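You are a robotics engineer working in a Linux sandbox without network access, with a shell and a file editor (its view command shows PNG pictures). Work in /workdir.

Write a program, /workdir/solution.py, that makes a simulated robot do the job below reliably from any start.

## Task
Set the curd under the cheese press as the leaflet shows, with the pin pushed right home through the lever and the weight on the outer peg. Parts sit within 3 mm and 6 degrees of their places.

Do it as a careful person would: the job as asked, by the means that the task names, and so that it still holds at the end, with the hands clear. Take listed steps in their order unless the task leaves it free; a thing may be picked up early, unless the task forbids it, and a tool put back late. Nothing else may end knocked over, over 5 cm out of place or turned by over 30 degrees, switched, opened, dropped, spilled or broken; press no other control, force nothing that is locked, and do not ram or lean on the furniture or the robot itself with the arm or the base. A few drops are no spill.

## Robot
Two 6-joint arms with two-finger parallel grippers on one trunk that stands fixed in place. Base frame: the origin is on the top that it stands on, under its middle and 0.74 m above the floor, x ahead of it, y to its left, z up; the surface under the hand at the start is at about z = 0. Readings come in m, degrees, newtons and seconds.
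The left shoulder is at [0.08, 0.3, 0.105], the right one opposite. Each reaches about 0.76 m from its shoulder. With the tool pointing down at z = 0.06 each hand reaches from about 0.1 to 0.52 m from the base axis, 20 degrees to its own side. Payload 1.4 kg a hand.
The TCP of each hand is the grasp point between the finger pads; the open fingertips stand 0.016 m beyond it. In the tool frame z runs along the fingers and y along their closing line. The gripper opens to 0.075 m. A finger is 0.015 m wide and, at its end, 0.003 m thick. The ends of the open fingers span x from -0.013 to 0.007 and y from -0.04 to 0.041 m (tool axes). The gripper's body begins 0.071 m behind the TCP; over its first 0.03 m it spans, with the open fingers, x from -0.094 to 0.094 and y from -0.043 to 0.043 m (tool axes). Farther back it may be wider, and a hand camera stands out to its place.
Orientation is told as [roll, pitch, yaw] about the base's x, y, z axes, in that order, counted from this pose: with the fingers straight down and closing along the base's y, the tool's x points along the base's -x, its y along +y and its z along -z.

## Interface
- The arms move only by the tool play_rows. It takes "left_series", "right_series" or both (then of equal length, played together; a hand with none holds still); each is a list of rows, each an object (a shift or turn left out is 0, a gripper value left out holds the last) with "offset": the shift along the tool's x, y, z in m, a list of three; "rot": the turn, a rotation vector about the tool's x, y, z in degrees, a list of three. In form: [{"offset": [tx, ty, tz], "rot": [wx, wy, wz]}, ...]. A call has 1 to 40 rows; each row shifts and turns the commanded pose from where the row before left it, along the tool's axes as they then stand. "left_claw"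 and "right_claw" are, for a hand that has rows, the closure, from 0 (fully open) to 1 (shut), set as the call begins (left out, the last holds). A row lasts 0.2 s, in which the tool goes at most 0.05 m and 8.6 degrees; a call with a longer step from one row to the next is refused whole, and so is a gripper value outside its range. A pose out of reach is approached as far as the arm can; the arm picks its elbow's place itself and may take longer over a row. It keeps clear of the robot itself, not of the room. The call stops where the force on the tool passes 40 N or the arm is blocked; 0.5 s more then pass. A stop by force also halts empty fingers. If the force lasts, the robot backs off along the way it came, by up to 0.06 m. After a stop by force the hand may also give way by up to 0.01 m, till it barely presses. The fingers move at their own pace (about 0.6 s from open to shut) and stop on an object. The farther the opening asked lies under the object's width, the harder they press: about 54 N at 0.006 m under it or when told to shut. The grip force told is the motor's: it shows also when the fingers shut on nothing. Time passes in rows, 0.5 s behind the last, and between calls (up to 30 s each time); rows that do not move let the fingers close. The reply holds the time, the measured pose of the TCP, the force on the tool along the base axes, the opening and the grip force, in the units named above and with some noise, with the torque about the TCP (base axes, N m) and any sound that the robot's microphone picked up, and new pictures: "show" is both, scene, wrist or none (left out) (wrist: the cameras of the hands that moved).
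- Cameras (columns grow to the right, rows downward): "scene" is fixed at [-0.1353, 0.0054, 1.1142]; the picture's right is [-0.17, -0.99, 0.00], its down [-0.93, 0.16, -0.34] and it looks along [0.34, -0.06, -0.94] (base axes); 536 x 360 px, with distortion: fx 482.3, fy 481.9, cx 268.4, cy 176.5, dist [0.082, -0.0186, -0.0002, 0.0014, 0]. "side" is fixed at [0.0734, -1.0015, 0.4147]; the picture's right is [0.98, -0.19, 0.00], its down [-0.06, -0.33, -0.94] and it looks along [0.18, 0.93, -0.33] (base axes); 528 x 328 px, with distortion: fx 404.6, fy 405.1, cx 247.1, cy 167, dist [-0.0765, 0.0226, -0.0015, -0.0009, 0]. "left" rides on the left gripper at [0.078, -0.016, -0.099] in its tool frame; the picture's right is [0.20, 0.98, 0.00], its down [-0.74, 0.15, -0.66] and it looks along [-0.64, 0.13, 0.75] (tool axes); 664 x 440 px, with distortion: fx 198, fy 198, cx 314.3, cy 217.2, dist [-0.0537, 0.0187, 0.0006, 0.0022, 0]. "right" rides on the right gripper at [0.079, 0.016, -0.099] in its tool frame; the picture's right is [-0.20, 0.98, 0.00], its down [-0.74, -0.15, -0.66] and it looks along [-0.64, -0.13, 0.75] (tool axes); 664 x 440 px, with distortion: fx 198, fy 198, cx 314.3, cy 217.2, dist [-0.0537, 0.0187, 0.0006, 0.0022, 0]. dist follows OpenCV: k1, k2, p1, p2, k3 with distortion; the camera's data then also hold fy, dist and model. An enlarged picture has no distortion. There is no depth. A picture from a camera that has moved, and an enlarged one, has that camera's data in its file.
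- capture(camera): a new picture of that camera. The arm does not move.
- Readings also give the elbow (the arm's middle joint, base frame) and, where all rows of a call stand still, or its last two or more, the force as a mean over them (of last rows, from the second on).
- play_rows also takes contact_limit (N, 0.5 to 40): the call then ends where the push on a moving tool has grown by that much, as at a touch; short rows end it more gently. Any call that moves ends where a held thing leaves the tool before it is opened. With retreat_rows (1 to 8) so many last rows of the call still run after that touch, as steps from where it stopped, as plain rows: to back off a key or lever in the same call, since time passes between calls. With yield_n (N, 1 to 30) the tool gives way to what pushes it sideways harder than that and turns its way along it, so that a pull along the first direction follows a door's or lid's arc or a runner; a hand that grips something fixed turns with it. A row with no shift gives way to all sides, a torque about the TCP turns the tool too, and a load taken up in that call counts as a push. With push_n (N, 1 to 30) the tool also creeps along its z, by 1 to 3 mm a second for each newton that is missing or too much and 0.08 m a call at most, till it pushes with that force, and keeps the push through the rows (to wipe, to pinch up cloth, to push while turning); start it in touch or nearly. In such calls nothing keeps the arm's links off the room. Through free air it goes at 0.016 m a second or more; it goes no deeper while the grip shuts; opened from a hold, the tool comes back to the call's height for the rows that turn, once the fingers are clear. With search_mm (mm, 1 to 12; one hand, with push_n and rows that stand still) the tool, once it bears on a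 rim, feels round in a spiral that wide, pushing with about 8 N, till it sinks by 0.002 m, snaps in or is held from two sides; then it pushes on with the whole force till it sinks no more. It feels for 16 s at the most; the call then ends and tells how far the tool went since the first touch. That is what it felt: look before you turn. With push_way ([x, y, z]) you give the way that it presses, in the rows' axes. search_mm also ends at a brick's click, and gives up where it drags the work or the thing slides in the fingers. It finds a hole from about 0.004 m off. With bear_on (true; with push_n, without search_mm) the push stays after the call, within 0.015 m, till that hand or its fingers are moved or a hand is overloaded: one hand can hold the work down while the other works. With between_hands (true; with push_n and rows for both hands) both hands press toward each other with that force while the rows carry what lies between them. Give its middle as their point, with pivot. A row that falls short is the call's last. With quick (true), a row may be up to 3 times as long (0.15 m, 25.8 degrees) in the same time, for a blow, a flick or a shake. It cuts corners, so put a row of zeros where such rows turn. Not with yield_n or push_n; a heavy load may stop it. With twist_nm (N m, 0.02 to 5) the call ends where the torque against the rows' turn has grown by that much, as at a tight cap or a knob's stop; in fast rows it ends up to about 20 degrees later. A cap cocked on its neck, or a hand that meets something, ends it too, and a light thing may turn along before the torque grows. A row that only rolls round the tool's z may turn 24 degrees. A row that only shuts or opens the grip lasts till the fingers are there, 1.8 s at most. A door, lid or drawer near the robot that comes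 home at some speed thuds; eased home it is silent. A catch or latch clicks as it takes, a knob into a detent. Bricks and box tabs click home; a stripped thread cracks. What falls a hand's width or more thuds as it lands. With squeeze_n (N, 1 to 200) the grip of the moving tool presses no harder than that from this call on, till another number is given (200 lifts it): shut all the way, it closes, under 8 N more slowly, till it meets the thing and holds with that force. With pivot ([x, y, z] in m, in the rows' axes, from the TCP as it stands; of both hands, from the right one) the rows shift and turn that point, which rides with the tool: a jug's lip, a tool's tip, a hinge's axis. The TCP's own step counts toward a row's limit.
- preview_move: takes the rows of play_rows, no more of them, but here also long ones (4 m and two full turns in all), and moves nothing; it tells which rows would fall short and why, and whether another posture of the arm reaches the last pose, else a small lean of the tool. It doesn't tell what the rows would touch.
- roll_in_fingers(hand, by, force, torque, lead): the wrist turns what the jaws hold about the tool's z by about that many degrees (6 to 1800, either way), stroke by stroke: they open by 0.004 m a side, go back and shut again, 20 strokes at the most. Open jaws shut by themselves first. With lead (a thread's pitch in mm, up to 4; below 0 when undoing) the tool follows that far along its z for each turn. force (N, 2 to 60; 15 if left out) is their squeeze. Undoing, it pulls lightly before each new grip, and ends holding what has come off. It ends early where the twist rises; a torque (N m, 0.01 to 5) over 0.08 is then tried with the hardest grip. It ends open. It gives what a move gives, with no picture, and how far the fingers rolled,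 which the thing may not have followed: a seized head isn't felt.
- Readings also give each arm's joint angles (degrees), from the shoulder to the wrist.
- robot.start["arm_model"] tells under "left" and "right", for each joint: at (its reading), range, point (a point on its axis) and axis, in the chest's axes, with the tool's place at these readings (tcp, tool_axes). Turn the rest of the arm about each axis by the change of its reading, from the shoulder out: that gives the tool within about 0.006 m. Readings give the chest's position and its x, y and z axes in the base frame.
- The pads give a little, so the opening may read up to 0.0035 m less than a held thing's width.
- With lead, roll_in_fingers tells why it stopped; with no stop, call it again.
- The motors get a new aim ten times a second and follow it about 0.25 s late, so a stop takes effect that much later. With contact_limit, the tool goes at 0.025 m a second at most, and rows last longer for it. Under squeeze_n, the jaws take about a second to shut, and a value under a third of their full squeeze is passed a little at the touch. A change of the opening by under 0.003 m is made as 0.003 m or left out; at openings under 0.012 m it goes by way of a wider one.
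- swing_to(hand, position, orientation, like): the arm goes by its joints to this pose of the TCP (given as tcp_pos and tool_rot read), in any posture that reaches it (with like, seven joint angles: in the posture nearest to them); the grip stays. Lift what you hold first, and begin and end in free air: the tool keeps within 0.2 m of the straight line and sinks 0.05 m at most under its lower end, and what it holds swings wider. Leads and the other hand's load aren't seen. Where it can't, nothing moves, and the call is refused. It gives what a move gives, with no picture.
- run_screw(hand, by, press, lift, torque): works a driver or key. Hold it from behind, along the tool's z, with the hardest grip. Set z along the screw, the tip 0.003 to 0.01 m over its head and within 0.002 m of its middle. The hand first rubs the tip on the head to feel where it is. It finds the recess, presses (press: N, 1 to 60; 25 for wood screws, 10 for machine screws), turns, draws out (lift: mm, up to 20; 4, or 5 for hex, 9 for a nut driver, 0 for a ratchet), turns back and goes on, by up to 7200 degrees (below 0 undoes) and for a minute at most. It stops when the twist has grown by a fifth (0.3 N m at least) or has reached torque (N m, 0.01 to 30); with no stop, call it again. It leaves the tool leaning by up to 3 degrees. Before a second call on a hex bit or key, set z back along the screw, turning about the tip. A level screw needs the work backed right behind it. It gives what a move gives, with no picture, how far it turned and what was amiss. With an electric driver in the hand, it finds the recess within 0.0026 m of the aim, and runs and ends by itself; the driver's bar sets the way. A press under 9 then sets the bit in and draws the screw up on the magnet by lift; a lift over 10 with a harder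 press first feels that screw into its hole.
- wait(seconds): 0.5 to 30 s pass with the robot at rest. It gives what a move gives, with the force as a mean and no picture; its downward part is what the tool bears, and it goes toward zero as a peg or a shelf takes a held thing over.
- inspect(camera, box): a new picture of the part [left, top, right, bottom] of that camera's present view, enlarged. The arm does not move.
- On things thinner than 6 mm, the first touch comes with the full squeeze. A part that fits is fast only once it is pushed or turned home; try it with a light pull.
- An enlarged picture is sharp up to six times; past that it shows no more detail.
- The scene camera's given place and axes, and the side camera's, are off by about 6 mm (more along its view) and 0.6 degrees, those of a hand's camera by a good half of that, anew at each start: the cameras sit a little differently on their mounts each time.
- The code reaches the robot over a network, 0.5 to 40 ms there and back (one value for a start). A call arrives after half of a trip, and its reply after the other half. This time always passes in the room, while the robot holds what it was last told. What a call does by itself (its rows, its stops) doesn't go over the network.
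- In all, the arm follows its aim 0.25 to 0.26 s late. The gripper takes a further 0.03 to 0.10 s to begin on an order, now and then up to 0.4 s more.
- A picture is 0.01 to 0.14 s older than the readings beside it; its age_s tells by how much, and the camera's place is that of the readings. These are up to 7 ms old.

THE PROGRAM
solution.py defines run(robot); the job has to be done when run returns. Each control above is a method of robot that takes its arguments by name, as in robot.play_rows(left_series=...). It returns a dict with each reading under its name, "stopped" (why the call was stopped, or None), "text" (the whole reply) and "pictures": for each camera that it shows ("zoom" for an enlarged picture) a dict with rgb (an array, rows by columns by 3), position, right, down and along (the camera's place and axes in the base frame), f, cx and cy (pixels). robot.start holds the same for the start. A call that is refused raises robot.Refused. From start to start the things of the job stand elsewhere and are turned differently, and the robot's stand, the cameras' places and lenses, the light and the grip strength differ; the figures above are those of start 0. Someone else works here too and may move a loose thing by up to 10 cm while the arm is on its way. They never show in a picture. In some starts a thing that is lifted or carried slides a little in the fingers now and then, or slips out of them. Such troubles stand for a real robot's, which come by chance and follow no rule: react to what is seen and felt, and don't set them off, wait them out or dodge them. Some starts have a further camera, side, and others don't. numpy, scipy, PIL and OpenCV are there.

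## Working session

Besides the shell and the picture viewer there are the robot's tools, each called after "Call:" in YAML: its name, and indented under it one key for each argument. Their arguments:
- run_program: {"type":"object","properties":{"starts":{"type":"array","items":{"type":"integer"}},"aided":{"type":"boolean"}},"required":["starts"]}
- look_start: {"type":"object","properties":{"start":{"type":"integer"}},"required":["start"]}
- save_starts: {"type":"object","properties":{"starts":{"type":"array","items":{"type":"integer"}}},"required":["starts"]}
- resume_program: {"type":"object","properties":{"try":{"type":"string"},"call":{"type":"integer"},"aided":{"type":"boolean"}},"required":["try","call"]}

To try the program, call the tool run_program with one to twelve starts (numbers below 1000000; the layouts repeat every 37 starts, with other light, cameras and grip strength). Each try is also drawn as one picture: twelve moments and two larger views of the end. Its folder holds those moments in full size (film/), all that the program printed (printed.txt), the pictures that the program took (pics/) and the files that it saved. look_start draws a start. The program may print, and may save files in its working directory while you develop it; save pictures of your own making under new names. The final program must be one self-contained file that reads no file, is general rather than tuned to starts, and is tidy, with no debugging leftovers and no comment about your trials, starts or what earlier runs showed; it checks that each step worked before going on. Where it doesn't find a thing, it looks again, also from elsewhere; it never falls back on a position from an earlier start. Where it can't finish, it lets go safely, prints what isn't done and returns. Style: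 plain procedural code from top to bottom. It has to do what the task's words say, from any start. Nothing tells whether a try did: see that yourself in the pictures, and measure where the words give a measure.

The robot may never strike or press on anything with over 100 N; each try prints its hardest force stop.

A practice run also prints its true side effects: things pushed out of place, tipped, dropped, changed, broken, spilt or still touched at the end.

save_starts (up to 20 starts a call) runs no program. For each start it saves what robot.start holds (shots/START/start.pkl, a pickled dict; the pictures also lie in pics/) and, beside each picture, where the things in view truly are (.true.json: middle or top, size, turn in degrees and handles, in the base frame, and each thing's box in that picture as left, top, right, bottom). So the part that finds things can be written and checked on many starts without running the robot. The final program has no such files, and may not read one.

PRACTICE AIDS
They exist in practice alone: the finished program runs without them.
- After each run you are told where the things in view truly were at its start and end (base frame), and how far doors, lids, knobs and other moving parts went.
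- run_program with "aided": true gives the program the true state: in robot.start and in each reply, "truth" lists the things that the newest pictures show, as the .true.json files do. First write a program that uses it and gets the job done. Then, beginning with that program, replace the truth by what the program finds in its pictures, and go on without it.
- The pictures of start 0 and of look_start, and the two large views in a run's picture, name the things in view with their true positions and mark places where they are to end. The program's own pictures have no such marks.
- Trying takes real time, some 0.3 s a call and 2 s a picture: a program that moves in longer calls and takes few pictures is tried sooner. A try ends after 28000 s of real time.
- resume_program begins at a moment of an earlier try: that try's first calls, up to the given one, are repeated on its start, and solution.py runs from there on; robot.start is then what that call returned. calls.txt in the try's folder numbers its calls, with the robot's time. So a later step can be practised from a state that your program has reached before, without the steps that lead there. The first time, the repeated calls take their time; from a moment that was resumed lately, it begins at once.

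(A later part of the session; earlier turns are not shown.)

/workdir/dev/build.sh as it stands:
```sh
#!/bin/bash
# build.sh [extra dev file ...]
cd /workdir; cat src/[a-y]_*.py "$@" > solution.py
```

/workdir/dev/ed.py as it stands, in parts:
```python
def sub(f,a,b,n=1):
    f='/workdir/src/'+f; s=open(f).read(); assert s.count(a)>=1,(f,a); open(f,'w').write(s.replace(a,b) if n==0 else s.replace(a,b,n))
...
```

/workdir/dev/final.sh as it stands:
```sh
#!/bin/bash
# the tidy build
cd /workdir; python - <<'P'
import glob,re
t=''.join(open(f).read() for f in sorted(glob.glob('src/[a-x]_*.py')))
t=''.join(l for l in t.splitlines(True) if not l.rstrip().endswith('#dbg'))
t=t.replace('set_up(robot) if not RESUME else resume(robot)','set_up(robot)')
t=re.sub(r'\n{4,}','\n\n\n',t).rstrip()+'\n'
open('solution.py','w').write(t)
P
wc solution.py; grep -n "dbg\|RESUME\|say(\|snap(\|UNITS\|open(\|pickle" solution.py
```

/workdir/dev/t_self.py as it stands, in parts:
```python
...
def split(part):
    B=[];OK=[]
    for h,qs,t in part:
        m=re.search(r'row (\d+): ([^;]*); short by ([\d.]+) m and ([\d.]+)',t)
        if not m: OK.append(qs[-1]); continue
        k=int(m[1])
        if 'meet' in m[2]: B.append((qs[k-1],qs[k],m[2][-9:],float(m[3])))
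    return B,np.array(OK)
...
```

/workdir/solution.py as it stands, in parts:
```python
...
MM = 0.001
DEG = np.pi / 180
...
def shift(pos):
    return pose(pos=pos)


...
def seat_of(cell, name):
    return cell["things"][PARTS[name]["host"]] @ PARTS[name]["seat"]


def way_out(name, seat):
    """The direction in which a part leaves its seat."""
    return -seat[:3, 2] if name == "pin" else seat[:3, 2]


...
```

View /tmp/sheet325.png

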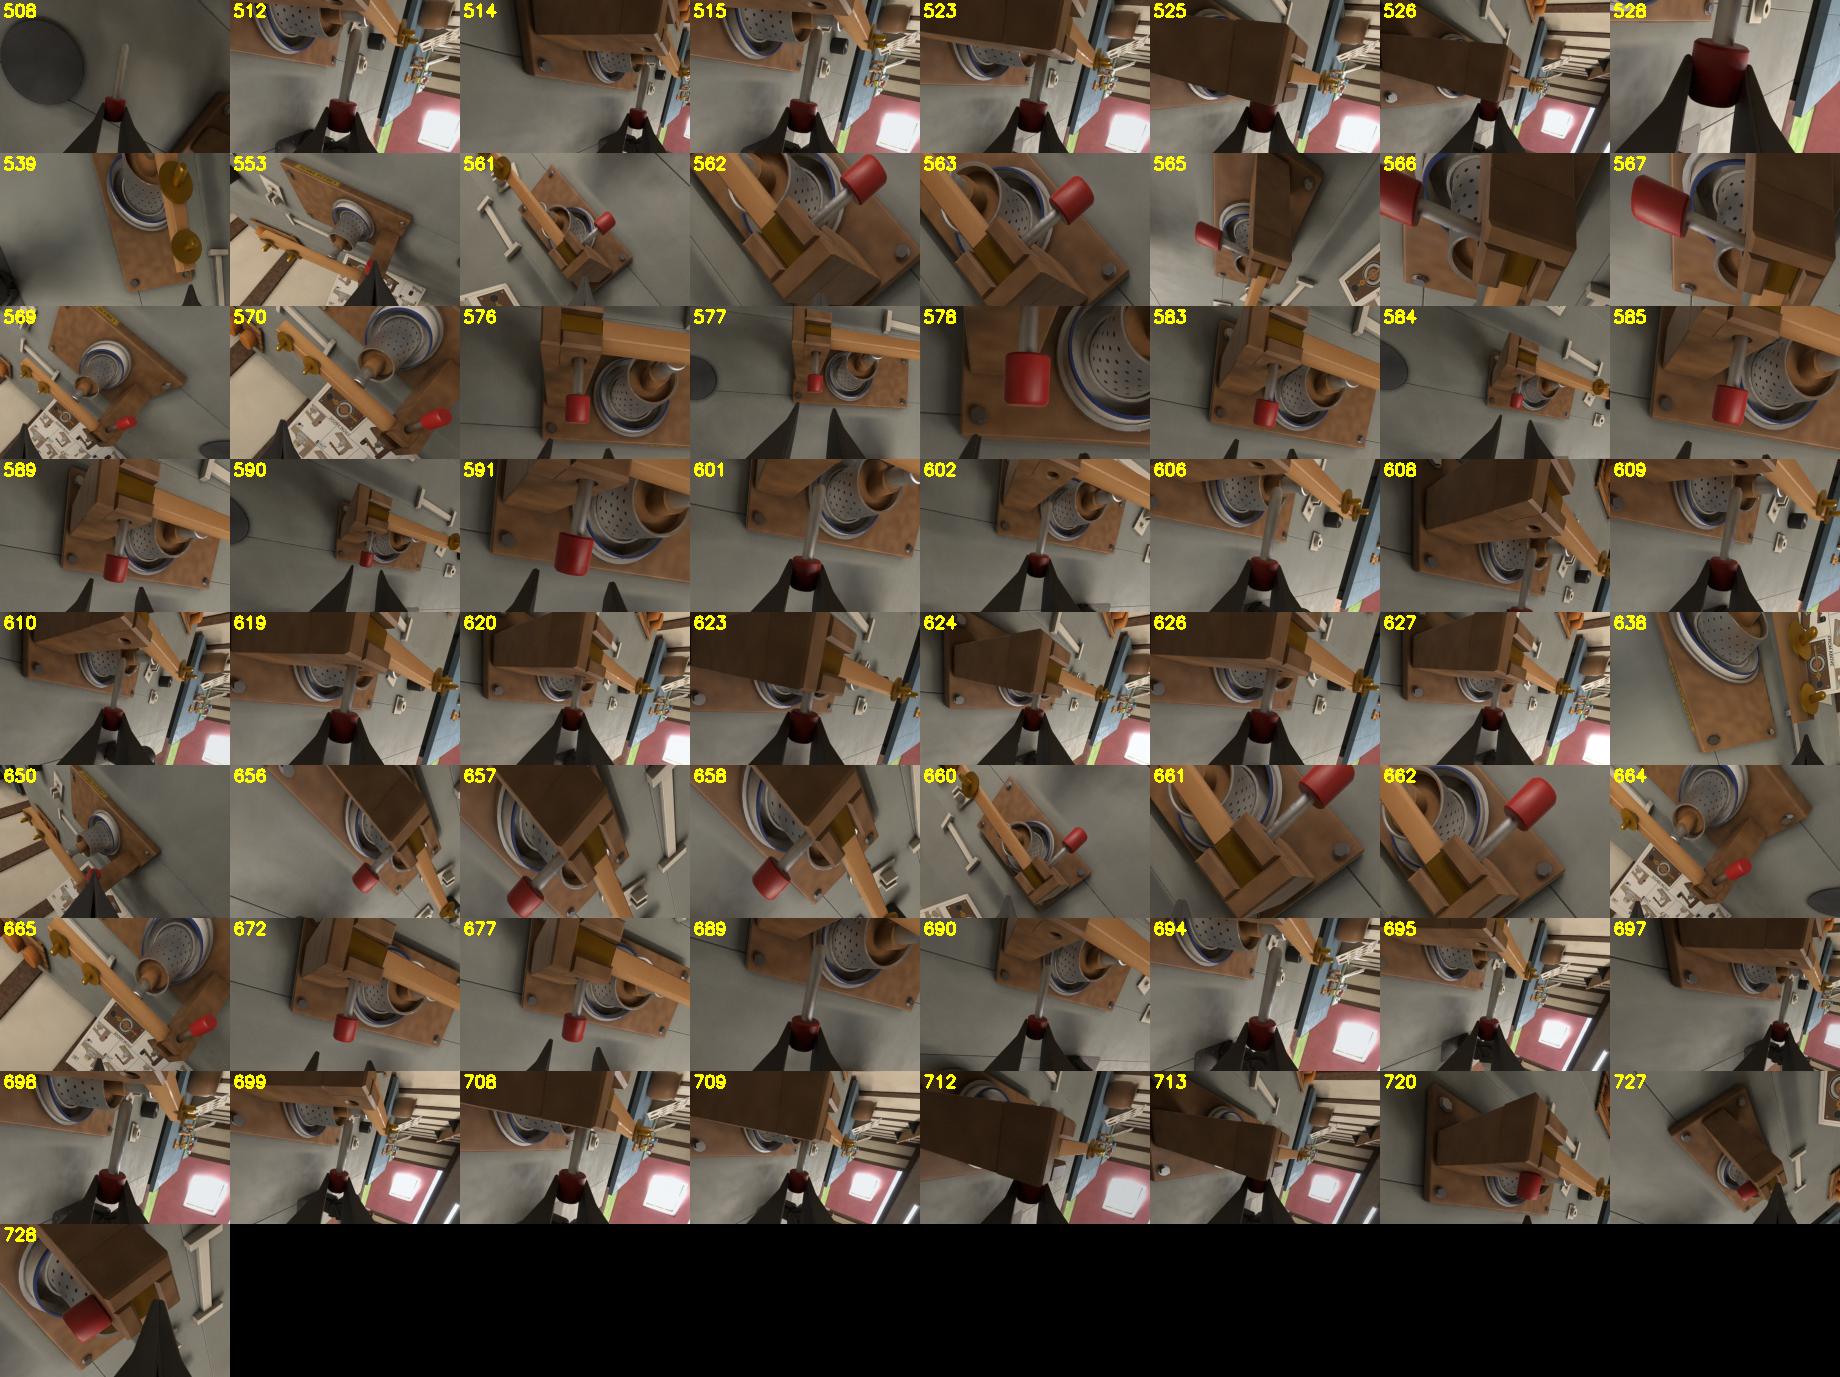

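View /tmp/sheet309.png

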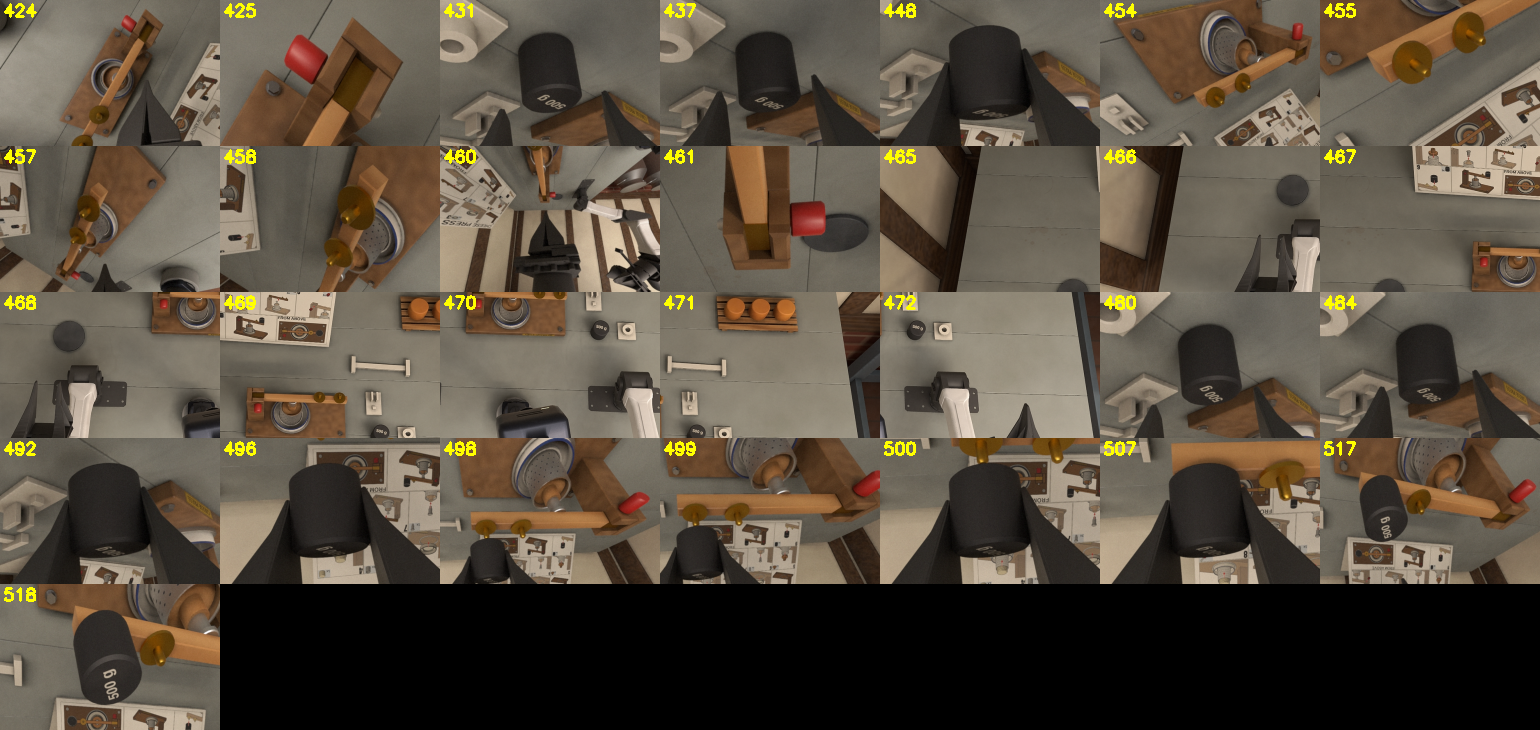

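```bash
cd /workdir; cat runs/079_start325/pics/525_zoom.json | head -c 900; echo; python - <<'E'
import json,numpy as np,cv2
for n in (512,515,523,525,526,528,609,610,619,623,626,694,698,708,712):
    j=json.load(open(f'runs/079_start325/pics/{n}_zoom.json'))
    print(n,np.round(np.array(j['position'])*1000,1),np.round(j['along'],3))
ims=[cv2.resize(cv2.imread(f'runs/079_start325/pics/{n}_zoom.png'),(498,330)) for n in (523,525,526,528,553,562,619,623,626)]
cv2.imwrite('/tmp/pin325.png',np.vstack([np.hstack(ims[i:i+3]) for i in (0,3,6)]))
E
```

```text
{"position": [0.3065, 0.0269, 0.1985], "right": [0.1975, -0.4395, 0.8762], "down": [-0.9167, 0.234, 0.3241], "along": [-0.3475, -0.8672, -0.3566], "f": 519.9, "cx": 337.7, "cy": 381.1, "age_s": 0.096}
512 [253.   25.7 219.6] [-0.373 -0.853 -0.364]
515 [250.2  24.4 200.7] [-0.357 -0.862 -0.359]
523 [279.1  26.6 198.6] [-0.348 -0.867 -0.356]
525 [306.5  26.9 198.5] [-0.348 -0.867 -0.357]
526 [306.5  26.9 198.5] [-0.347 -0.867 -0.357]
528 [280.2  25.1 199.2] [-0.343 -0.867 -0.362]
609 [241.9   7.7 227.3] [-0.267 -0.761 -0.591]
610 [241.9   7.7 227.3] [-0.267 -0.761 -0.591]
619 [272.6   6.6 225.8] [-0.273 -0.759 -0.591]
623 [292.7   6.6 225.2] [-0.305 -0.749 -0.588]
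626 [273.9   6.  224.5] [-0.279 -0.759 -0.588]
694 [254.4  24.2 218.8] [-0.393 -0.85  -0.349]
698 [256.8  21.1 195.8] [-0.388 -0.852 -0.352]
708 [287.7  21.  194.9] [-0.391 -0.852 -0.347]
712 [316.8  23.9 195.5] [-0.382 -0.856 -0.349]
```

View /tmp/pin325.png

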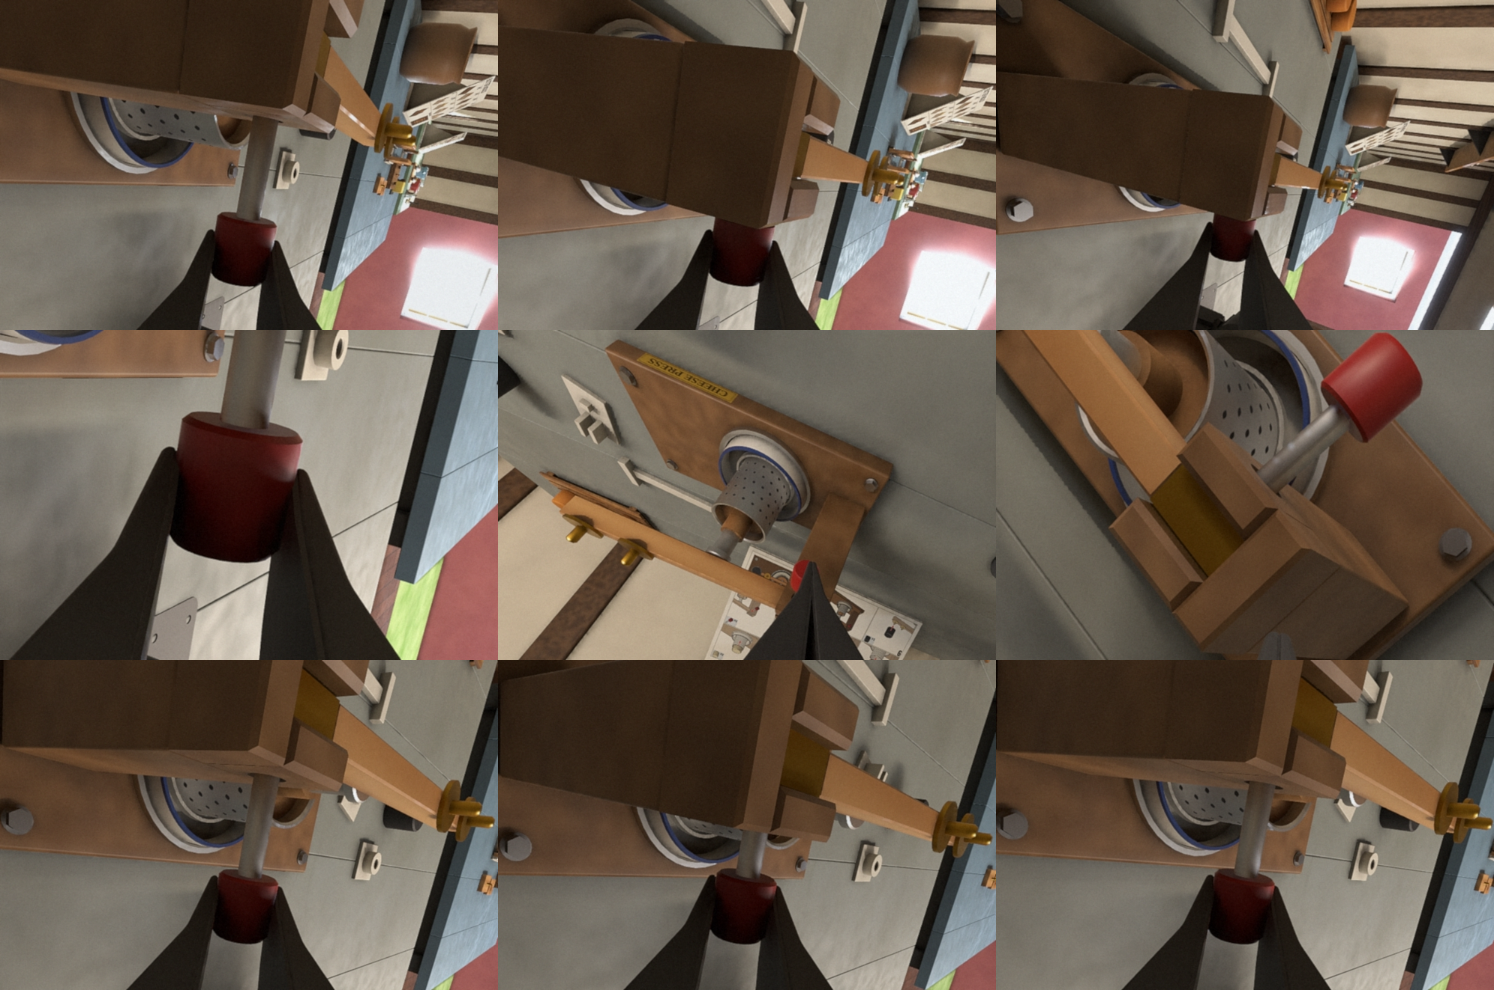

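```bash
cd /workdir; python - <<'E'
import numpy as np
# start: ring x, ring y, then true end middles (mm): dish, mould, curd, follower, rod, lever, pin, weight
R={
308:(300,-85,[300,-85,300,-85,300,-85,299,-85,299,-86,300,-103,292,5,300,-206]),
309:(300,15,[300,15,300,15,301,16,300,15,301,14,300,-3,292,105,300,-107]),
310:(300,15,[301,15,301,16,302,15,300,17,301,16,300,-3,292,105,300,-106]),
311:(300,315,[299,315,300,315,301,315,300,315,301,314,300,297,292,405,301,193]),
312:(300,65,[299,65,300,65,300,65,299,66,299,66,300,47,292,155,301,-56]),
313:(300,15,[299,15,300,15,300,17,300,15,301,15,300,-3,292,105,300,-106]),
314:(300,-185,[299,-185,299,-185,299,-184,300,-184,300,-184,300,-203,293,-95,300,-307]),
315:(300,65,[299,65,299,66,301,65,299,66,298,67,300,47,292,155,300,-55]),
316:(300,-185,[298,-185,299,-185,298,-184,299,-185,299,-185,300,-203,293,-95,299,-306]),
317:(250,65,[250,65,251,65,251,65,252,65,252,65,250,47,242,155,250,-57]),
318:(300,315,[300,316,300,316,301,314,300,316,300,315,300,297,292,405,300,194]),
319:(300,-85,[300,-85,300,-84,300,-86,299,-84,299,-84,299,-103,293,5,300,-207]),
320:(300,-85,[300,-85,300,-84,300,-84,299,-84,300,-84,300,-103,292,5,300,-206]),
321:(300,15,[300,16,300,16,301,15,299,16,299,16,299,-3,293,105,300,-107]),
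322:(300,-185,[300,-186,300,-185,300,-184,300,-185,300,-184,300,-203,292,-95,300,-306]),
323:(300,15,[299,15,300,15,300,15,300,16,300,16,300,-3,292,105,300,-106]),
324:(300,15,[301,15,301,16,300,14,300,15,300,14,301,-3,293,105,300,-107]),
325:(300,-185,[300,-184,300,-184,301,-185,299,-184,299,-185,301,-203,292,-95,301,-306]),
326:(300,15,[300,15,300,15,300,14,299,16,300,16,300,-3,292,105,300,-107]),
32:(300,15,[300,15,300,16,299,16,301,16,301,16,300,-3,292,105,301,-106]),
33:(300,315,[300,316,300,316,299,315,300,317,300,316,300,297,292,405,299,194]),
34:(300,15,[299,16,300,16,299,15,301,16,301,16,300,-3,292,105,300,-107]),
35:(300,-185,[300,-184,300,-184,299,-184,299,-185,299,-184,300,-203,292,-95,301,-307]),
36:(300,-185,[299,-184,300,-184,299,-185,300,-185,299,-185,300,-203,292,-95,300,-307])}
off=np.array([[0,0]]*5+[[0,-18],[-7.5,90],[0,-121]])
names='dish mould curd follower rod lever pin weight'.split()
E={s:np.linalg.norm(np.reshape(v,(8,2))-off-(x,y),axis=1) for s,(x,y,v) in R.items()}
for k,n in enumerate(names):
    s=max(E,key=lambda s:E[s][k]); print(n,'worst %.1f mm (start %d)'%(E[s][k],s))
E
```

```text
dish worst 2.0 mm (start 316)
mould worst 1.4 mm (start 310)
curd worst 2.2 mm (start 316)
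follower worst 2.0 mm (start 310)
rod worst 2.8 mm (start 315)
lever worst 1.0 mm (start 319)
pin worst 0.5 mm (start 308)
weight worst 1.4 mm (start 311)
```

```bash
cd /workdir; cat dev/go.sh; grep -n "#dbg" src/*.py | grep -n -i "pin\|push\|slide\|held\|grip" | cut -c1-260; sed -n '/^def slide_in/,/^def load_lever/p' src/*steps*.py; dev/go.sh; tail -3 solution.py
```

```text
#!/bin/bash
# go.sh [resume pattern]
cd /workdir; dev/build.sh; echo "RESUME='$1'" >> solution.py; python -c "import ast;ast.parse(open('solution.py').read())"; python -m pyflakes solution.py 2>/dev/null
21:src/h_hand.py:281:    snap("grip_" + name, view, dict(cell["things"], **{name: frame}), tool=tool, gap=arm["gap"], guess=guess, width=arm["width"], name=name)  #dbg
23:src/h_hand.py:299:        snap("gripw_" + name, view, dict(cell["things"], **{name: rival[1]}), tool=tool, gap=arm["gap"], guess=guess, width=arm["width"], name=name) if slide > 0.01 else 0  #dbg
24:src/h_hand.py:300:    say("grip", name, round(first, 2), round(worth, 2), np.round(untwist(inverse(pads) @ frame @ inverse(guess) @ pads) * UNITS, 1), arm["gap"])  #dbg
34:src/j_steps.py:36:        say("roll", np.round(gap_between(tool_pose(arm) @ arm["grip"], stood_up(frame, share)) * UNITS, 1), arm["force"])  #dbg
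38:src/j_steps.py:185:        say("bedded", np.round(gap_between(seat, tool_pose(arm) @ arm["grip"]) * UNITS, 1), arm["force"])  #dbg
39:src/j_steps.py:193:        say("load", np.round(untwist(inverse(seat) @ tool_pose(arm) @ arm["grip"]) * UNITS, 1), arm["force"])  #dbg
41:src/j_steps.py:207:    say("centred", np.round((axis - middle_of(arm["held"], tool_pose(arm) @ arm["grip"])) * 1000, 1)[:2], arm["force"])  #dbg
42:src/j_steps.py:246:    say("push", name, np.round(gap_between(tool_pose(arm), tool) * UNITS, 1), arm["force"])  #dbg
def slide_in(cell, arm, name, seat, way, aside):
    """Line the held part up with its seat and slide it in, watching it in the fingers. Tells if it got there; if not, it is drawn back."""
    entry, out, grip = PARTS[name]["entry"], way_out(name, seat), inverse(arm["grip"])
    sight = seat[:3, 3] + entry * out - (tool_pose(arm) @ camera_mount(arm))[:3, 3]
    seat = shift(aside * (seat[:3, 1] if name == "lever" else unit(sight - out * (sight @ out)))) @ seat
    # The lever comes down clear of the fork's back wall, and is pressed up to that wall at the bottom.
    clear, pressed = [shift(step * seat[:3, 0] * (name == "lever")) @ seat for step in (4 * MM, -2.5 * MM)]
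    stops = {"lever": [(clear, entry - 11 * MM)], "pin": [(clear, entry - 18 * MM)]}.get(name, [])
    stops.append((pressed, held_back(name, grip[None])[0]))

    def tool_at(frame, stretch):
        return least_turn(name, backed_out(name, frame, stretch)[way], grip, arm["aim"])

    settle(cell, arm, tool_at(clear, entry + 4 * MM), 0.5 * MM)
    passed, needed = 0, 1 if name == "pin" else len(stops)
    try:
        if name == "lever":  # should its nose bear on a cheek of the fork, a sweep to both sides lets it drop in
            for sweep in (0, 4, -4, 0):
                glide(cell, arm, tool_at(clear @ shift(sweep * MM * Y), entry - 5 * MM), 0.003)
        for frame, stretch in stops:
            if name == "lever" and passed:
                feel_to(cell, arm, tool_at(clear, 3 * MM), 12)
                glide(cell, arm, tool_at(pressed, 3 * MM), 0.002, contact_limit=12)
            feel_to(cell, arm, tool_at(frame, stretch), 20 if name == "pin" else 12)
            measure_grip(cell, arm)
            height, beside, tilt = seat_error(name, backed_out(name, frame, stretch)[way], tool_pose(arm) @ arm["grip"])
            say("inside", name, np.round([height * 1000, beside * 1000, tilt / DEG], 1))  #dbg
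            if not (height < {"curd": 9, "pin": 12}.get(name, 4.5) * MM and beside < 8 * MM and tilt < 8 * DEG):
                break
            passed += 1
    finally:
        if passed < needed:
            glide(cell, arm, tool_at(clear, entry + HOVER), 0.008)
    if name == "pin" and passed == 1:  # held up at the lever, it may be wedged: it is eased straight and left in its hole
        glide(cell, arm, tool_at(*stops[0]), 0.003)
        measure_grip(cell, arm)
    if name == "lever" and passed == 2:  # it is bedded down, so that it does not drop and bounce off the wall when let go
        glide(cell, arm, shift(-3 * MM * Z) @ tool_at(seat @ shift(-MM * X), 0), 0.002, contact_limit=8)
        say("bedded", np.round(gap_between(seat, tool_pose(arm) @ arm["grip"]) * UNITS, 1), arm["force"])  #dbg
    return passed >= needed


def load_lever(cell, arm, seat):
    cell["robot"] = Counted(robot, cell.pop("n")); cell["robot"].start = cell.pop("start"); note_readings(cell, robot.start)  #dbg
    cell.setdefault("last seen", {}); return cell  #dbg
RESUME=''
```

Call:
run_program:
  starts: [325,315]

```text
start 325: the program ran to its end; ended at 1134 s after 742 calls; force stops 0; side effects: none; picture: runs/080_start325/film.png
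truly, at the start (base frame, m): whey dish middle [0.376, 0.011, 0.011], turned -79.0 degrees; cheese mould middle [0.138, 0.129, 0.035], turned 136.0 degrees; cheese curd middle [0.38, 0.188, 0.024], turned -33.0 degrees; wooden follower middle [0.173, -0.333, 0.018], turned -25.0 degrees; push rod middle [0.145, -0.542, 0.022], turned 128.0 degrees; press lever middle [0.555, -0.353, 0.015], turned -17.0 degrees; pivot pin middle [0.31, -0.417, 0.01], turned 170.0 degrees; iron weight middle [0.33, -0.563, 0.023], turned -95.0 degrees; lever rest middle [0.442, -0.366, 0.007], turned -94.0 degrees; pin rest middle [0.34, -0.439, 0.014], turned -110.0 degrees; curd slate middle [0.275, 0.145, 0.004], turned -90.0 degrees; rod rest middle [0.255, -0.515, 0.01], turned -90.0 degrees; leaflet middle [0.634, -0.035, 0.133], turned -93.0 degrees; ripening cheese middle [0.65, -0.565, 0.034], turned -90.0 degrees; ripening cheese middle [0.65, -0.64, 0.034], turned -90.0 degrees; ripening slats middle [0.65, -0.64, 0.007], turned -90.0 degrees
truly, at the end (base frame, m): whey dish middle [0.3, -0.184, 0.031], turned -140.0 degrees; cheese mould middle [0.299, -0.184, 0.059], turned -64.0 degrees; cheese curd middle [0.3, -0.185, 0.048], turned -65.0 degrees; wooden follower middle [0.298, -0.184, 0.09], turned -160.0 degrees; push rod middle [0.298, -0.184, 0.116], turned -128.0 degrees; press lever middle [0.3, -0.203, 0.158], turned -90.0 degrees; pivot pin middle [0.292, -0.095, 0.15], turned -90.0 degrees; iron weight middle [0.3, -0.306, 0.182], turned -50.0 degrees
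Trouble: stopped in row 7 (right hand): the held thing left the tool; the commanded pose is now the measured one
Trouble: the mould cannot be put in as it is held
Trouble: stopped in row 6 (left hand): the held thing left the tool; the commanded pose is now the measured one
Trouble: stopped in row 5 (left hand): the held thing left the tool; the commanded pose is now the measured one
The curd is under the press.

start 315: the program ran to its end; ended at 572 s after 457 calls; force stops 0; side effects: none; picture: runs/080_start315/film.png
truly, at the start (base frame, m): whey dish middle [0.411, 0.295, 0.011], turned -116.0 degrees; cheese mould middle [0.152, 0.078, 0.035], turned 115.0 degrees; cheese curd middle [0.176, 0.239, 0.024], turned 80.0 degrees; wooden follower middle [0.472, 0.069, 0.018], turned 92.0 degrees; push rod middle [0.398, -0.104, 0.022], turned -37.0 degrees; press lever middle [0.426, -0.346, 0.031], turned -108.0 degrees; pivot pin middle [0.464, -0.098, 0.01], turned 14.0 degrees; iron weight middle [0.234, -0.183, 0.023], turned -7.0 degrees; lever rest middle [0.399, -0.305, 0.007], turned -97.0 degrees; pin rest middle [0.35, -0.175, 0.014], turned -90.0 degrees; rod rest middle [0.255, -0.265, 0.01], turned -90.0 degrees; curd slate middle [0.275, 0.395, 0.004], turned -90.0 degrees; ripening cheese middle [0.65, -0.315, 0.034], turned -90.0 degrees; ripening cheese middle [0.65, -0.39, 0.034], turned -90.0 degrees; ripening slats middle [0.65, -0.39, 0.007], turned -90.0 degrees; ripening cheese middle [0.65, -0.465, 0.034], turned -90.0 degrees
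truly, at the end (base frame, m): whey dish middle [0.301, 0.065, 0.031], turned 139.0 degrees; cheese mould middle [0.301, 0.065, 0.059], turned -69.0 degrees; cheese curd middle [0.302, 0.067, 0.048], turned 66.0 degrees; wooden follower middle [0.3, 0.065, 0.09], turned 107.0 degrees; push rod middle [0.299, 0.065, 0.116], turned -7.0 degrees; press lever middle [0.3, 0.047, 0.158], turned -90.0 degrees; pivot pin middle [0.292, 0.155, 0.15], turned -90.0 degrees; iron weight middle [0.3, -0.056, 0.182], turned -37.0 degrees
Trouble: stopped in row 7 (left hand): the held thing left the tool; the commanded pose is now the measured one
The curd is under the press.
```

```bash
cd /workdir; dev/final.sh >/dev/null; python - <<'E'
import glob,re,numpy as np
rows=[]
for f in sorted(glob.glob('runs/*/log.txt')):
    n=int(f[5:8])
    if n<45: continue
    L=[l.strip() for l in open(f) if not l.startswith('[v')]
    for i,l in enumerate(L):
        if l.startswith('inside pin'):
            v=[float(x) for x in re.findall(r'-?\d+\.?\d*',l[10:])]
            g=next(x for x in L[i::-1] if x.startswith('grip pin'))
            if len(v)==3: rows.append((f,v,g))
print(len(rows))
V=np.array([r[1] for r in rows])
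print(np.percentile(V,[5,50,90,97,100],axis=0))
for f,v,g in rows:
    if v[0]>6 or v[1]>4.5 or v[2]>5.5: print(f[5:-8],v,g[:90])
E
grep -h "^push pin" runs/0[5-8]*/log.txt | awk '{gsub(/[\[\]]/," "); print $3}' | sort -n | awk '{a[NR]=$1} END{print NR,a[1],a[int(NR*.05)],a[int(NR*.5)],a[int(NR*.95)],a[NR]}'; grep -v "^\[v" runs/080_start325/log.txt | grep -n "inside pin" -B4 -A8 | tail -32 | cut -c1-150
```

```text
56
[[-2.425  0.375  0.175]
 [ 1.     0.9    0.6  ]
 [ 3.35   2.35   2.3  ]
 [24.87   8.985  3.775]
 [30.4   10.5    7.   ]]
073_start302 [27.6, 9.7, 3.6] grip pin 0.41 0.49 [-2.1 -0.3 -0.5  0.  10.  -0.3] 0.0185
074_start302 [23.4, 10.5, 4.1] grip pin 0.25 0.56 [-3.5 -0.1 -3.5  0.   9.9  0. ] 0.0187
075_start302 [30.4, 8.6, 2.3] grip pin 0.33 0.6 [-0.1  0.  -2.6  0.  11.2 -0.2] 0.0187
075_start302 [0.3, 2.6, 7.0] grip pin 0.69 0.74 [ 0.5  0.4 -1.7 -0.1  7.5  0.2] 0.0185
076_start247 [8.2, 3.9, 1.7] grip pin 0.82 0.82 [-1.1  0.4 -1.2 -0.1  0.6  0.1] 0.0184
076_start249 [11.6, 0.8, 3.0] grip pin 0.95 0.95 [ 0.6 -0.  -1.  -0.   0.  -0. ] 0.0184
14 -2.2  -0.8 30.7 32.4
452-grip pin 0.75 0.77 [ 0.  -0.  -0.1 -0.  -0.2  0.1] 0.0185
453-settle [-0.52 -0.83  0.04 -0.41  0.12 -0.22] 4
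454-feel [ 0.  -0.6  1.1 -0.1 -0.3 -0.3] [-2.9  2.9  3.2]
455-grip pin 0.64 0.67 [ 0.1  0.1 -0.   0.   0.2 -0.1] 0.0185
456:inside pin [-0.1  1.2  0.6]
457-feel [ 0.6  0.4  0.6 -0.1 -0.4  0.1] [-3.7  2.8  0.3]
458-grip pin 0.25 0.22 [ 1.  -0.3 -1.3  0.  -0.5 -0.1] 0.0185
459:inside pin [0.5 0.7 0.5]
460-plan left 2.41 0 [-74.  -2. 123.  11. -16. 102.] vetoes 0
461-press 0.83 [-1.5  0.1  0.6  0.   0.  -0.2]
462-settle [ 0.51 -0.45  0.51  0.05  0.23 -0.28] 1
463-push pin [-2.2  7.5  8.6 -0.5 -3.7  4.7] [-9.7 -0.8  1.2]
464-press 0.85 [ 0.7  1.5  0.1  0.1  0.1 -0.1]
465-placed pin True 0.9 [-1.2  0.5 -0.4  0.8  1.2 -0. ]
466-seated pin [0.4 1.3 1.4]
467-===== weight
```

```bash
cd /workdir; for r in runs/07[0-5]_*; do echo "== $r"; grep -v "^\[v" $r/log.txt | grep "inside pin\|^push\|seated pin\|Trouble\|placed pin\|FORCED\|feel" | tail -14 | cut -c1-130; done 2>/dev/null | tail -90
```

```text
== runs/070_start302
== runs/071_start302
== runs/072_start302
== runs/073_start302
feel [ 0.1 -0.6 -1.   0.1  0.2 -0.1] [-0.9  0.1  2. ]
feel [ 1.7  0.9 -1.9 -0.  -0.1 -0.1] [ 1.3 -0.3  1.6]
feel [ 1.1  0.4 -0.7 -0.1 -0.2 -0.1] [-6.  -0.4  0. ]
feel [ 3.5  0.8  0.3  0.1 -0.6  0.1] [-2.3  2.7  2.3]
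feel [ 2.9  1.1  1.   0.1 -0.8 -0.1] [-5.8 -0.5  1.4]
inside pin [3.1 1.5 0.4]
feel [26.8  1.8  7.1  0.8 -7.6 -2.6] [-16.5  -6.    0.2]
feel [24.4  2.6 10.3  1.2 -6.6 -2.7] [-19.5   0.2   4.2]
inside pin [27.6  9.7  3.6]
feel [-0.4 -0.4 -0.7 -0.   0.1 -0.1] [0.3 0.  1.5]
feel [ 1.2 -0.3 -0.5  0.4  0.   0.1] [3.4 2.6 1.1]
feel [-0.   0.1  0.4  0.2 -0.1  0.2] [1.9 2.  0.9]
feel [ 0.3  1.5 -2.   0.3 -0.4 -0.2] [-5.8 -7.7 -2.8]
feel [ 0.9  1.5 -1.   0.3 -0.3 -0. ] [-2.5 -6.4  2.3]
== runs/074_start302
placed pin False 0.52 [-11.6  15.1  -1.9   6.8  -0.2  -0. ]
placed pin False 0.37 [ -7.5  -8.3 -12.6  -5.5   1.2  -0.1]
placed pin False 0.6 [-10.9   1.8  -0.4   1.   -2.5  -0. ]
placed pin False 0.75 [-12.7 -13.2  -6.4  -0.1  -0.2  -0. ]
placed pin False 0.63 [-5.2  7.7 -0.2 -1.8  0.2 -0. ]
placed pin False 0.39 [ -4.4 -11.6  -0.6   6.9   0.1   0. ]
placed pin False 0.63 [ -8.6 -13.1   1.   -0.2   0.4   0. ]
placed pin False 0.46 [ 0.1  0.6 -0.3 -2.2  0.4  0. ]
placed pin False 0.53 [-8.  -8.3 13.4 -6.2 -0.3  0. ]
placed pin False 0.47 [-13.   12.7  -1.1  -8.   -0.    0. ]
placed pin False 0.58 [ 2.2 -7.   2.1  1.1 -0.2  0. ]
placed pin False 0.53 [-10.8   6.7   0.5  -7.3  -6.4  -0.1]
placed pin False 0.63 [14.3  7.4 10.5 -0.  -6.5 -0. ]
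placed pin False 0.46 [ 0.6 -0.5  0.1 -0.5 -0.6 -0. ]
== runs/075_start302
feel [-0.7 -0.9  0.4 -0.1  0.   0.2] [-1.2 -4.7 -2. ]
feel [ 2.7  1.   3.2  0.5 -1.1 -0.7] [-2.1 -3.5 -3.9]
feel [ 1.8  0.8  3.1  0.4 -0.8 -0.3] [ 0.  -2.9 -2.8]
inside pin [2.1 2.2 1. ]
feel [ 8.7  1.7  3.   0.4 -2.2 -0.4] [-14.1   1.4   0.4]
feel [-1.7  0.1  3.9  0.5 -0.8 -0. ] [-2.6 -1.5 -3.5]
feel [-0.3 -0.3  3.1  0.5 -0.3 -0.2] [ 1.4  4.9 -5.7]
inside pin [0.3 2.6 7. ]
push pin [-0.9 -0.1  9.5  0.3 -5.6 -1.2] [-10.7  -6.4  -4. ]
placed pin True 0.92 [ 0.4  1.7 -0.5  1.9  0.   0. ]
seated pin [0.5 1.7 1.9]
feel [-1.9 -1.5 -2.2  0.   0.1  0.4] [0.8 0.7 2.3]
feel [ 1.5  0.6  0.9 -0.1 -0.1  0. ] [ 3.6 -1.6 -1.5]
feel [-1.2 -1.  -0.9 -0.1 -0.3  0.2] [ 1.8  1.5 -1.5]
```

```bash
cd /workdir/dev; python - <<'E'
from ed import *
sub('j_steps.py','''            if not (height < {"curd": 9, "pin": 12}.get(name, 4.5) * MM and beside < 8 * MM and tilt < 8 * DEG):
                break
''','''            lined_up = height < {"curd": 9, "pin": 12}.get(name, 4.5) * MM and beside < 8 * MM and tilt < 8 * DEG
            through = name == "pin" and passed and height < 17 * MM  # with its tip in the far cheek, the fork guides it
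            if not (lined_up or through):
                break
''')
E
cat > x_short.py <<'E'
_feel_to = feel_to
SHORT = {"n": 0}
def feel_to(cell, arm, tool, limit, pace=0.004):
    if arm["held"] == "pin" and limit == 20:
        SHORT["n"] += 1
        if SHORT["n"] == 2:
            say("FORCED SHORT")
            tool = shift(0.015 * way_out("pin", seat_of(cell, "pin"))) @ tool
    return _feel_to(cell, arm, tool, limit, pace)
E
cd /workdir; ls runs/080_start325 runs/080_start315 | grep "cp.*pin\|start"; c=$(ls runs/080_start325 | grep "cp.*pin" | tail -1); echo $c; dev/build.sh dev/x_short.py; echo "RESUME='080_start325/${c:0:5}*'" >> solution.py; tail -1 solution.py
```

```text
runs/080_start315:
cp350_pin.pkl
runs/080_start325:
cp336_pin.pkl
cp610_pin.pkl
cp642_pin.pkl
cp642_pin.pkl
RESUME='080_start325/cp642*'
```

Call:
resume_program:
  try: "080_start325"
  call: 642

```text
start 325: the program ran to its end; ended at 1129 s after 104 calls; force stops 0; side effects: none; picture: runs/081_start325/film.png
truly, at the start (base frame, m): whey dish middle [0.376, 0.011, 0.011], turned -79.0 degrees; cheese mould middle [0.138, 0.129, 0.035], turned 136.0 degrees; cheese curd middle [0.38, 0.188, 0.024], turned -33.0 degrees; wooden follower middle [0.173, -0.333, 0.018], turned -25.0 degrees; push rod middle [0.145, -0.542, 0.022], turned 128.0 degrees; press lever middle [0.555, -0.353, 0.015], turned -17.0 degrees; pivot pin middle [0.31, -0.417, 0.01], turned 170.0 degrees; iron weight middle [0.33, -0.563, 0.023], turned -95.0 degrees; lever rest middle [0.442, -0.366, 0.007], turned -94.0 degrees; pin rest middle [0.34, -0.439, 0.014], turned -110.0 degrees; curd slate middle [0.275, 0.145, 0.004], turned -90.0 degrees; rod rest middle [0.255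, -0.515, 0.01], turned -90.0 degrees; leaflet middle [0.634, -0.035, 0.133], turned -93.0 degrees; ripening cheese middle [0.65, -0.565, 0.034], turned -90.0 degrees; ripening cheese middle [0.65, -0.64, 0.034], turned -90.0 degrees; ripening slats middle [0.65, -0.64, 0.007], turned -90.0 degrees
truly, at the end (base frame, m): whey dish middle [0.3, -0.184, 0.031], turned -140.0 degrees; cheese mould middle [0.299, -0.184, 0.059], turned -64.0 degrees; cheese curd middle [0.3, -0.185, 0.048], turned -65.0 degrees; wooden follower middle [0.298, -0.184, 0.09], turned -160.0 degrees; push rod middle [0.298, -0.184, 0.116], turned -128.0 degrees; press lever middle [0.3, -0.203, 0.158], turned -90.0 degrees; pivot pin middle [0.292, -0.095, 0.15], turned -90.0 degrees; iron weight middle [0.301, -0.307, 0.182], turned -51.0 degrees
The curd is under the press.
```

```bash
cd /workdir; grep -v "^\[v" runs/081_start325/log.txt | grep "FORCED" -A12 | cut -c1-130; dev/final.sh; diff solution.py dev/solution077.py; awk 'length>140' solution.py | wc -l
```

```text
FORCED SHORT
feel [ 0.7 -0.1  0.7 -0.   0.   0. ] [-0.3 -1.8 -4.8]
grip pin 0.6 0.56 [-0.   0.   0.3 -0.  -0.3 -0. ] 0.0185
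inside pin [16.5  0.9  2.9]
plan left 2.42 0 [-74.  -2. 123.  11. -16. 102.] vetoes 0
press 0.84 [-1.6  0.1  0.3  0.1  0.1 -0.2]
settle [-0.1   0.16 -0.7   0.07 -0.08 -0.12] 2
push pin [-1.8  7.1  9.3 -0.7 -3.4  4. ] [-10.2   2.6  -2. ]
press 0.86 [ 0.7  1.4  0.2  0.1  0.  -0.1]
placed pin True 0.95 [-0.2  1.5 -0.3  1.6  0.4  0. ]
seated pin [0.3 1.5 1.7]
===== weight
choose weight [-inf 5.88] 7.38 right None
  2378  16226 122806 solution.py
2128,2130c2128
<             lined_up = height < {"curd": 9, "pin": 12}.get(name, 4.5) * MM and beside < 8 * MM and tilt < 8 * DEG
<             through = name == "pin" and passed and height < 17 * MM  # with its tip in the far cheek, the fork guides it
<             if not (lined_up or through):
---
>             if not (height < {"curd": 9, "pin": 12}.get(name, 4.5) * MM and beside < 8 * MM and tilt < 8 * DEG):
0
```

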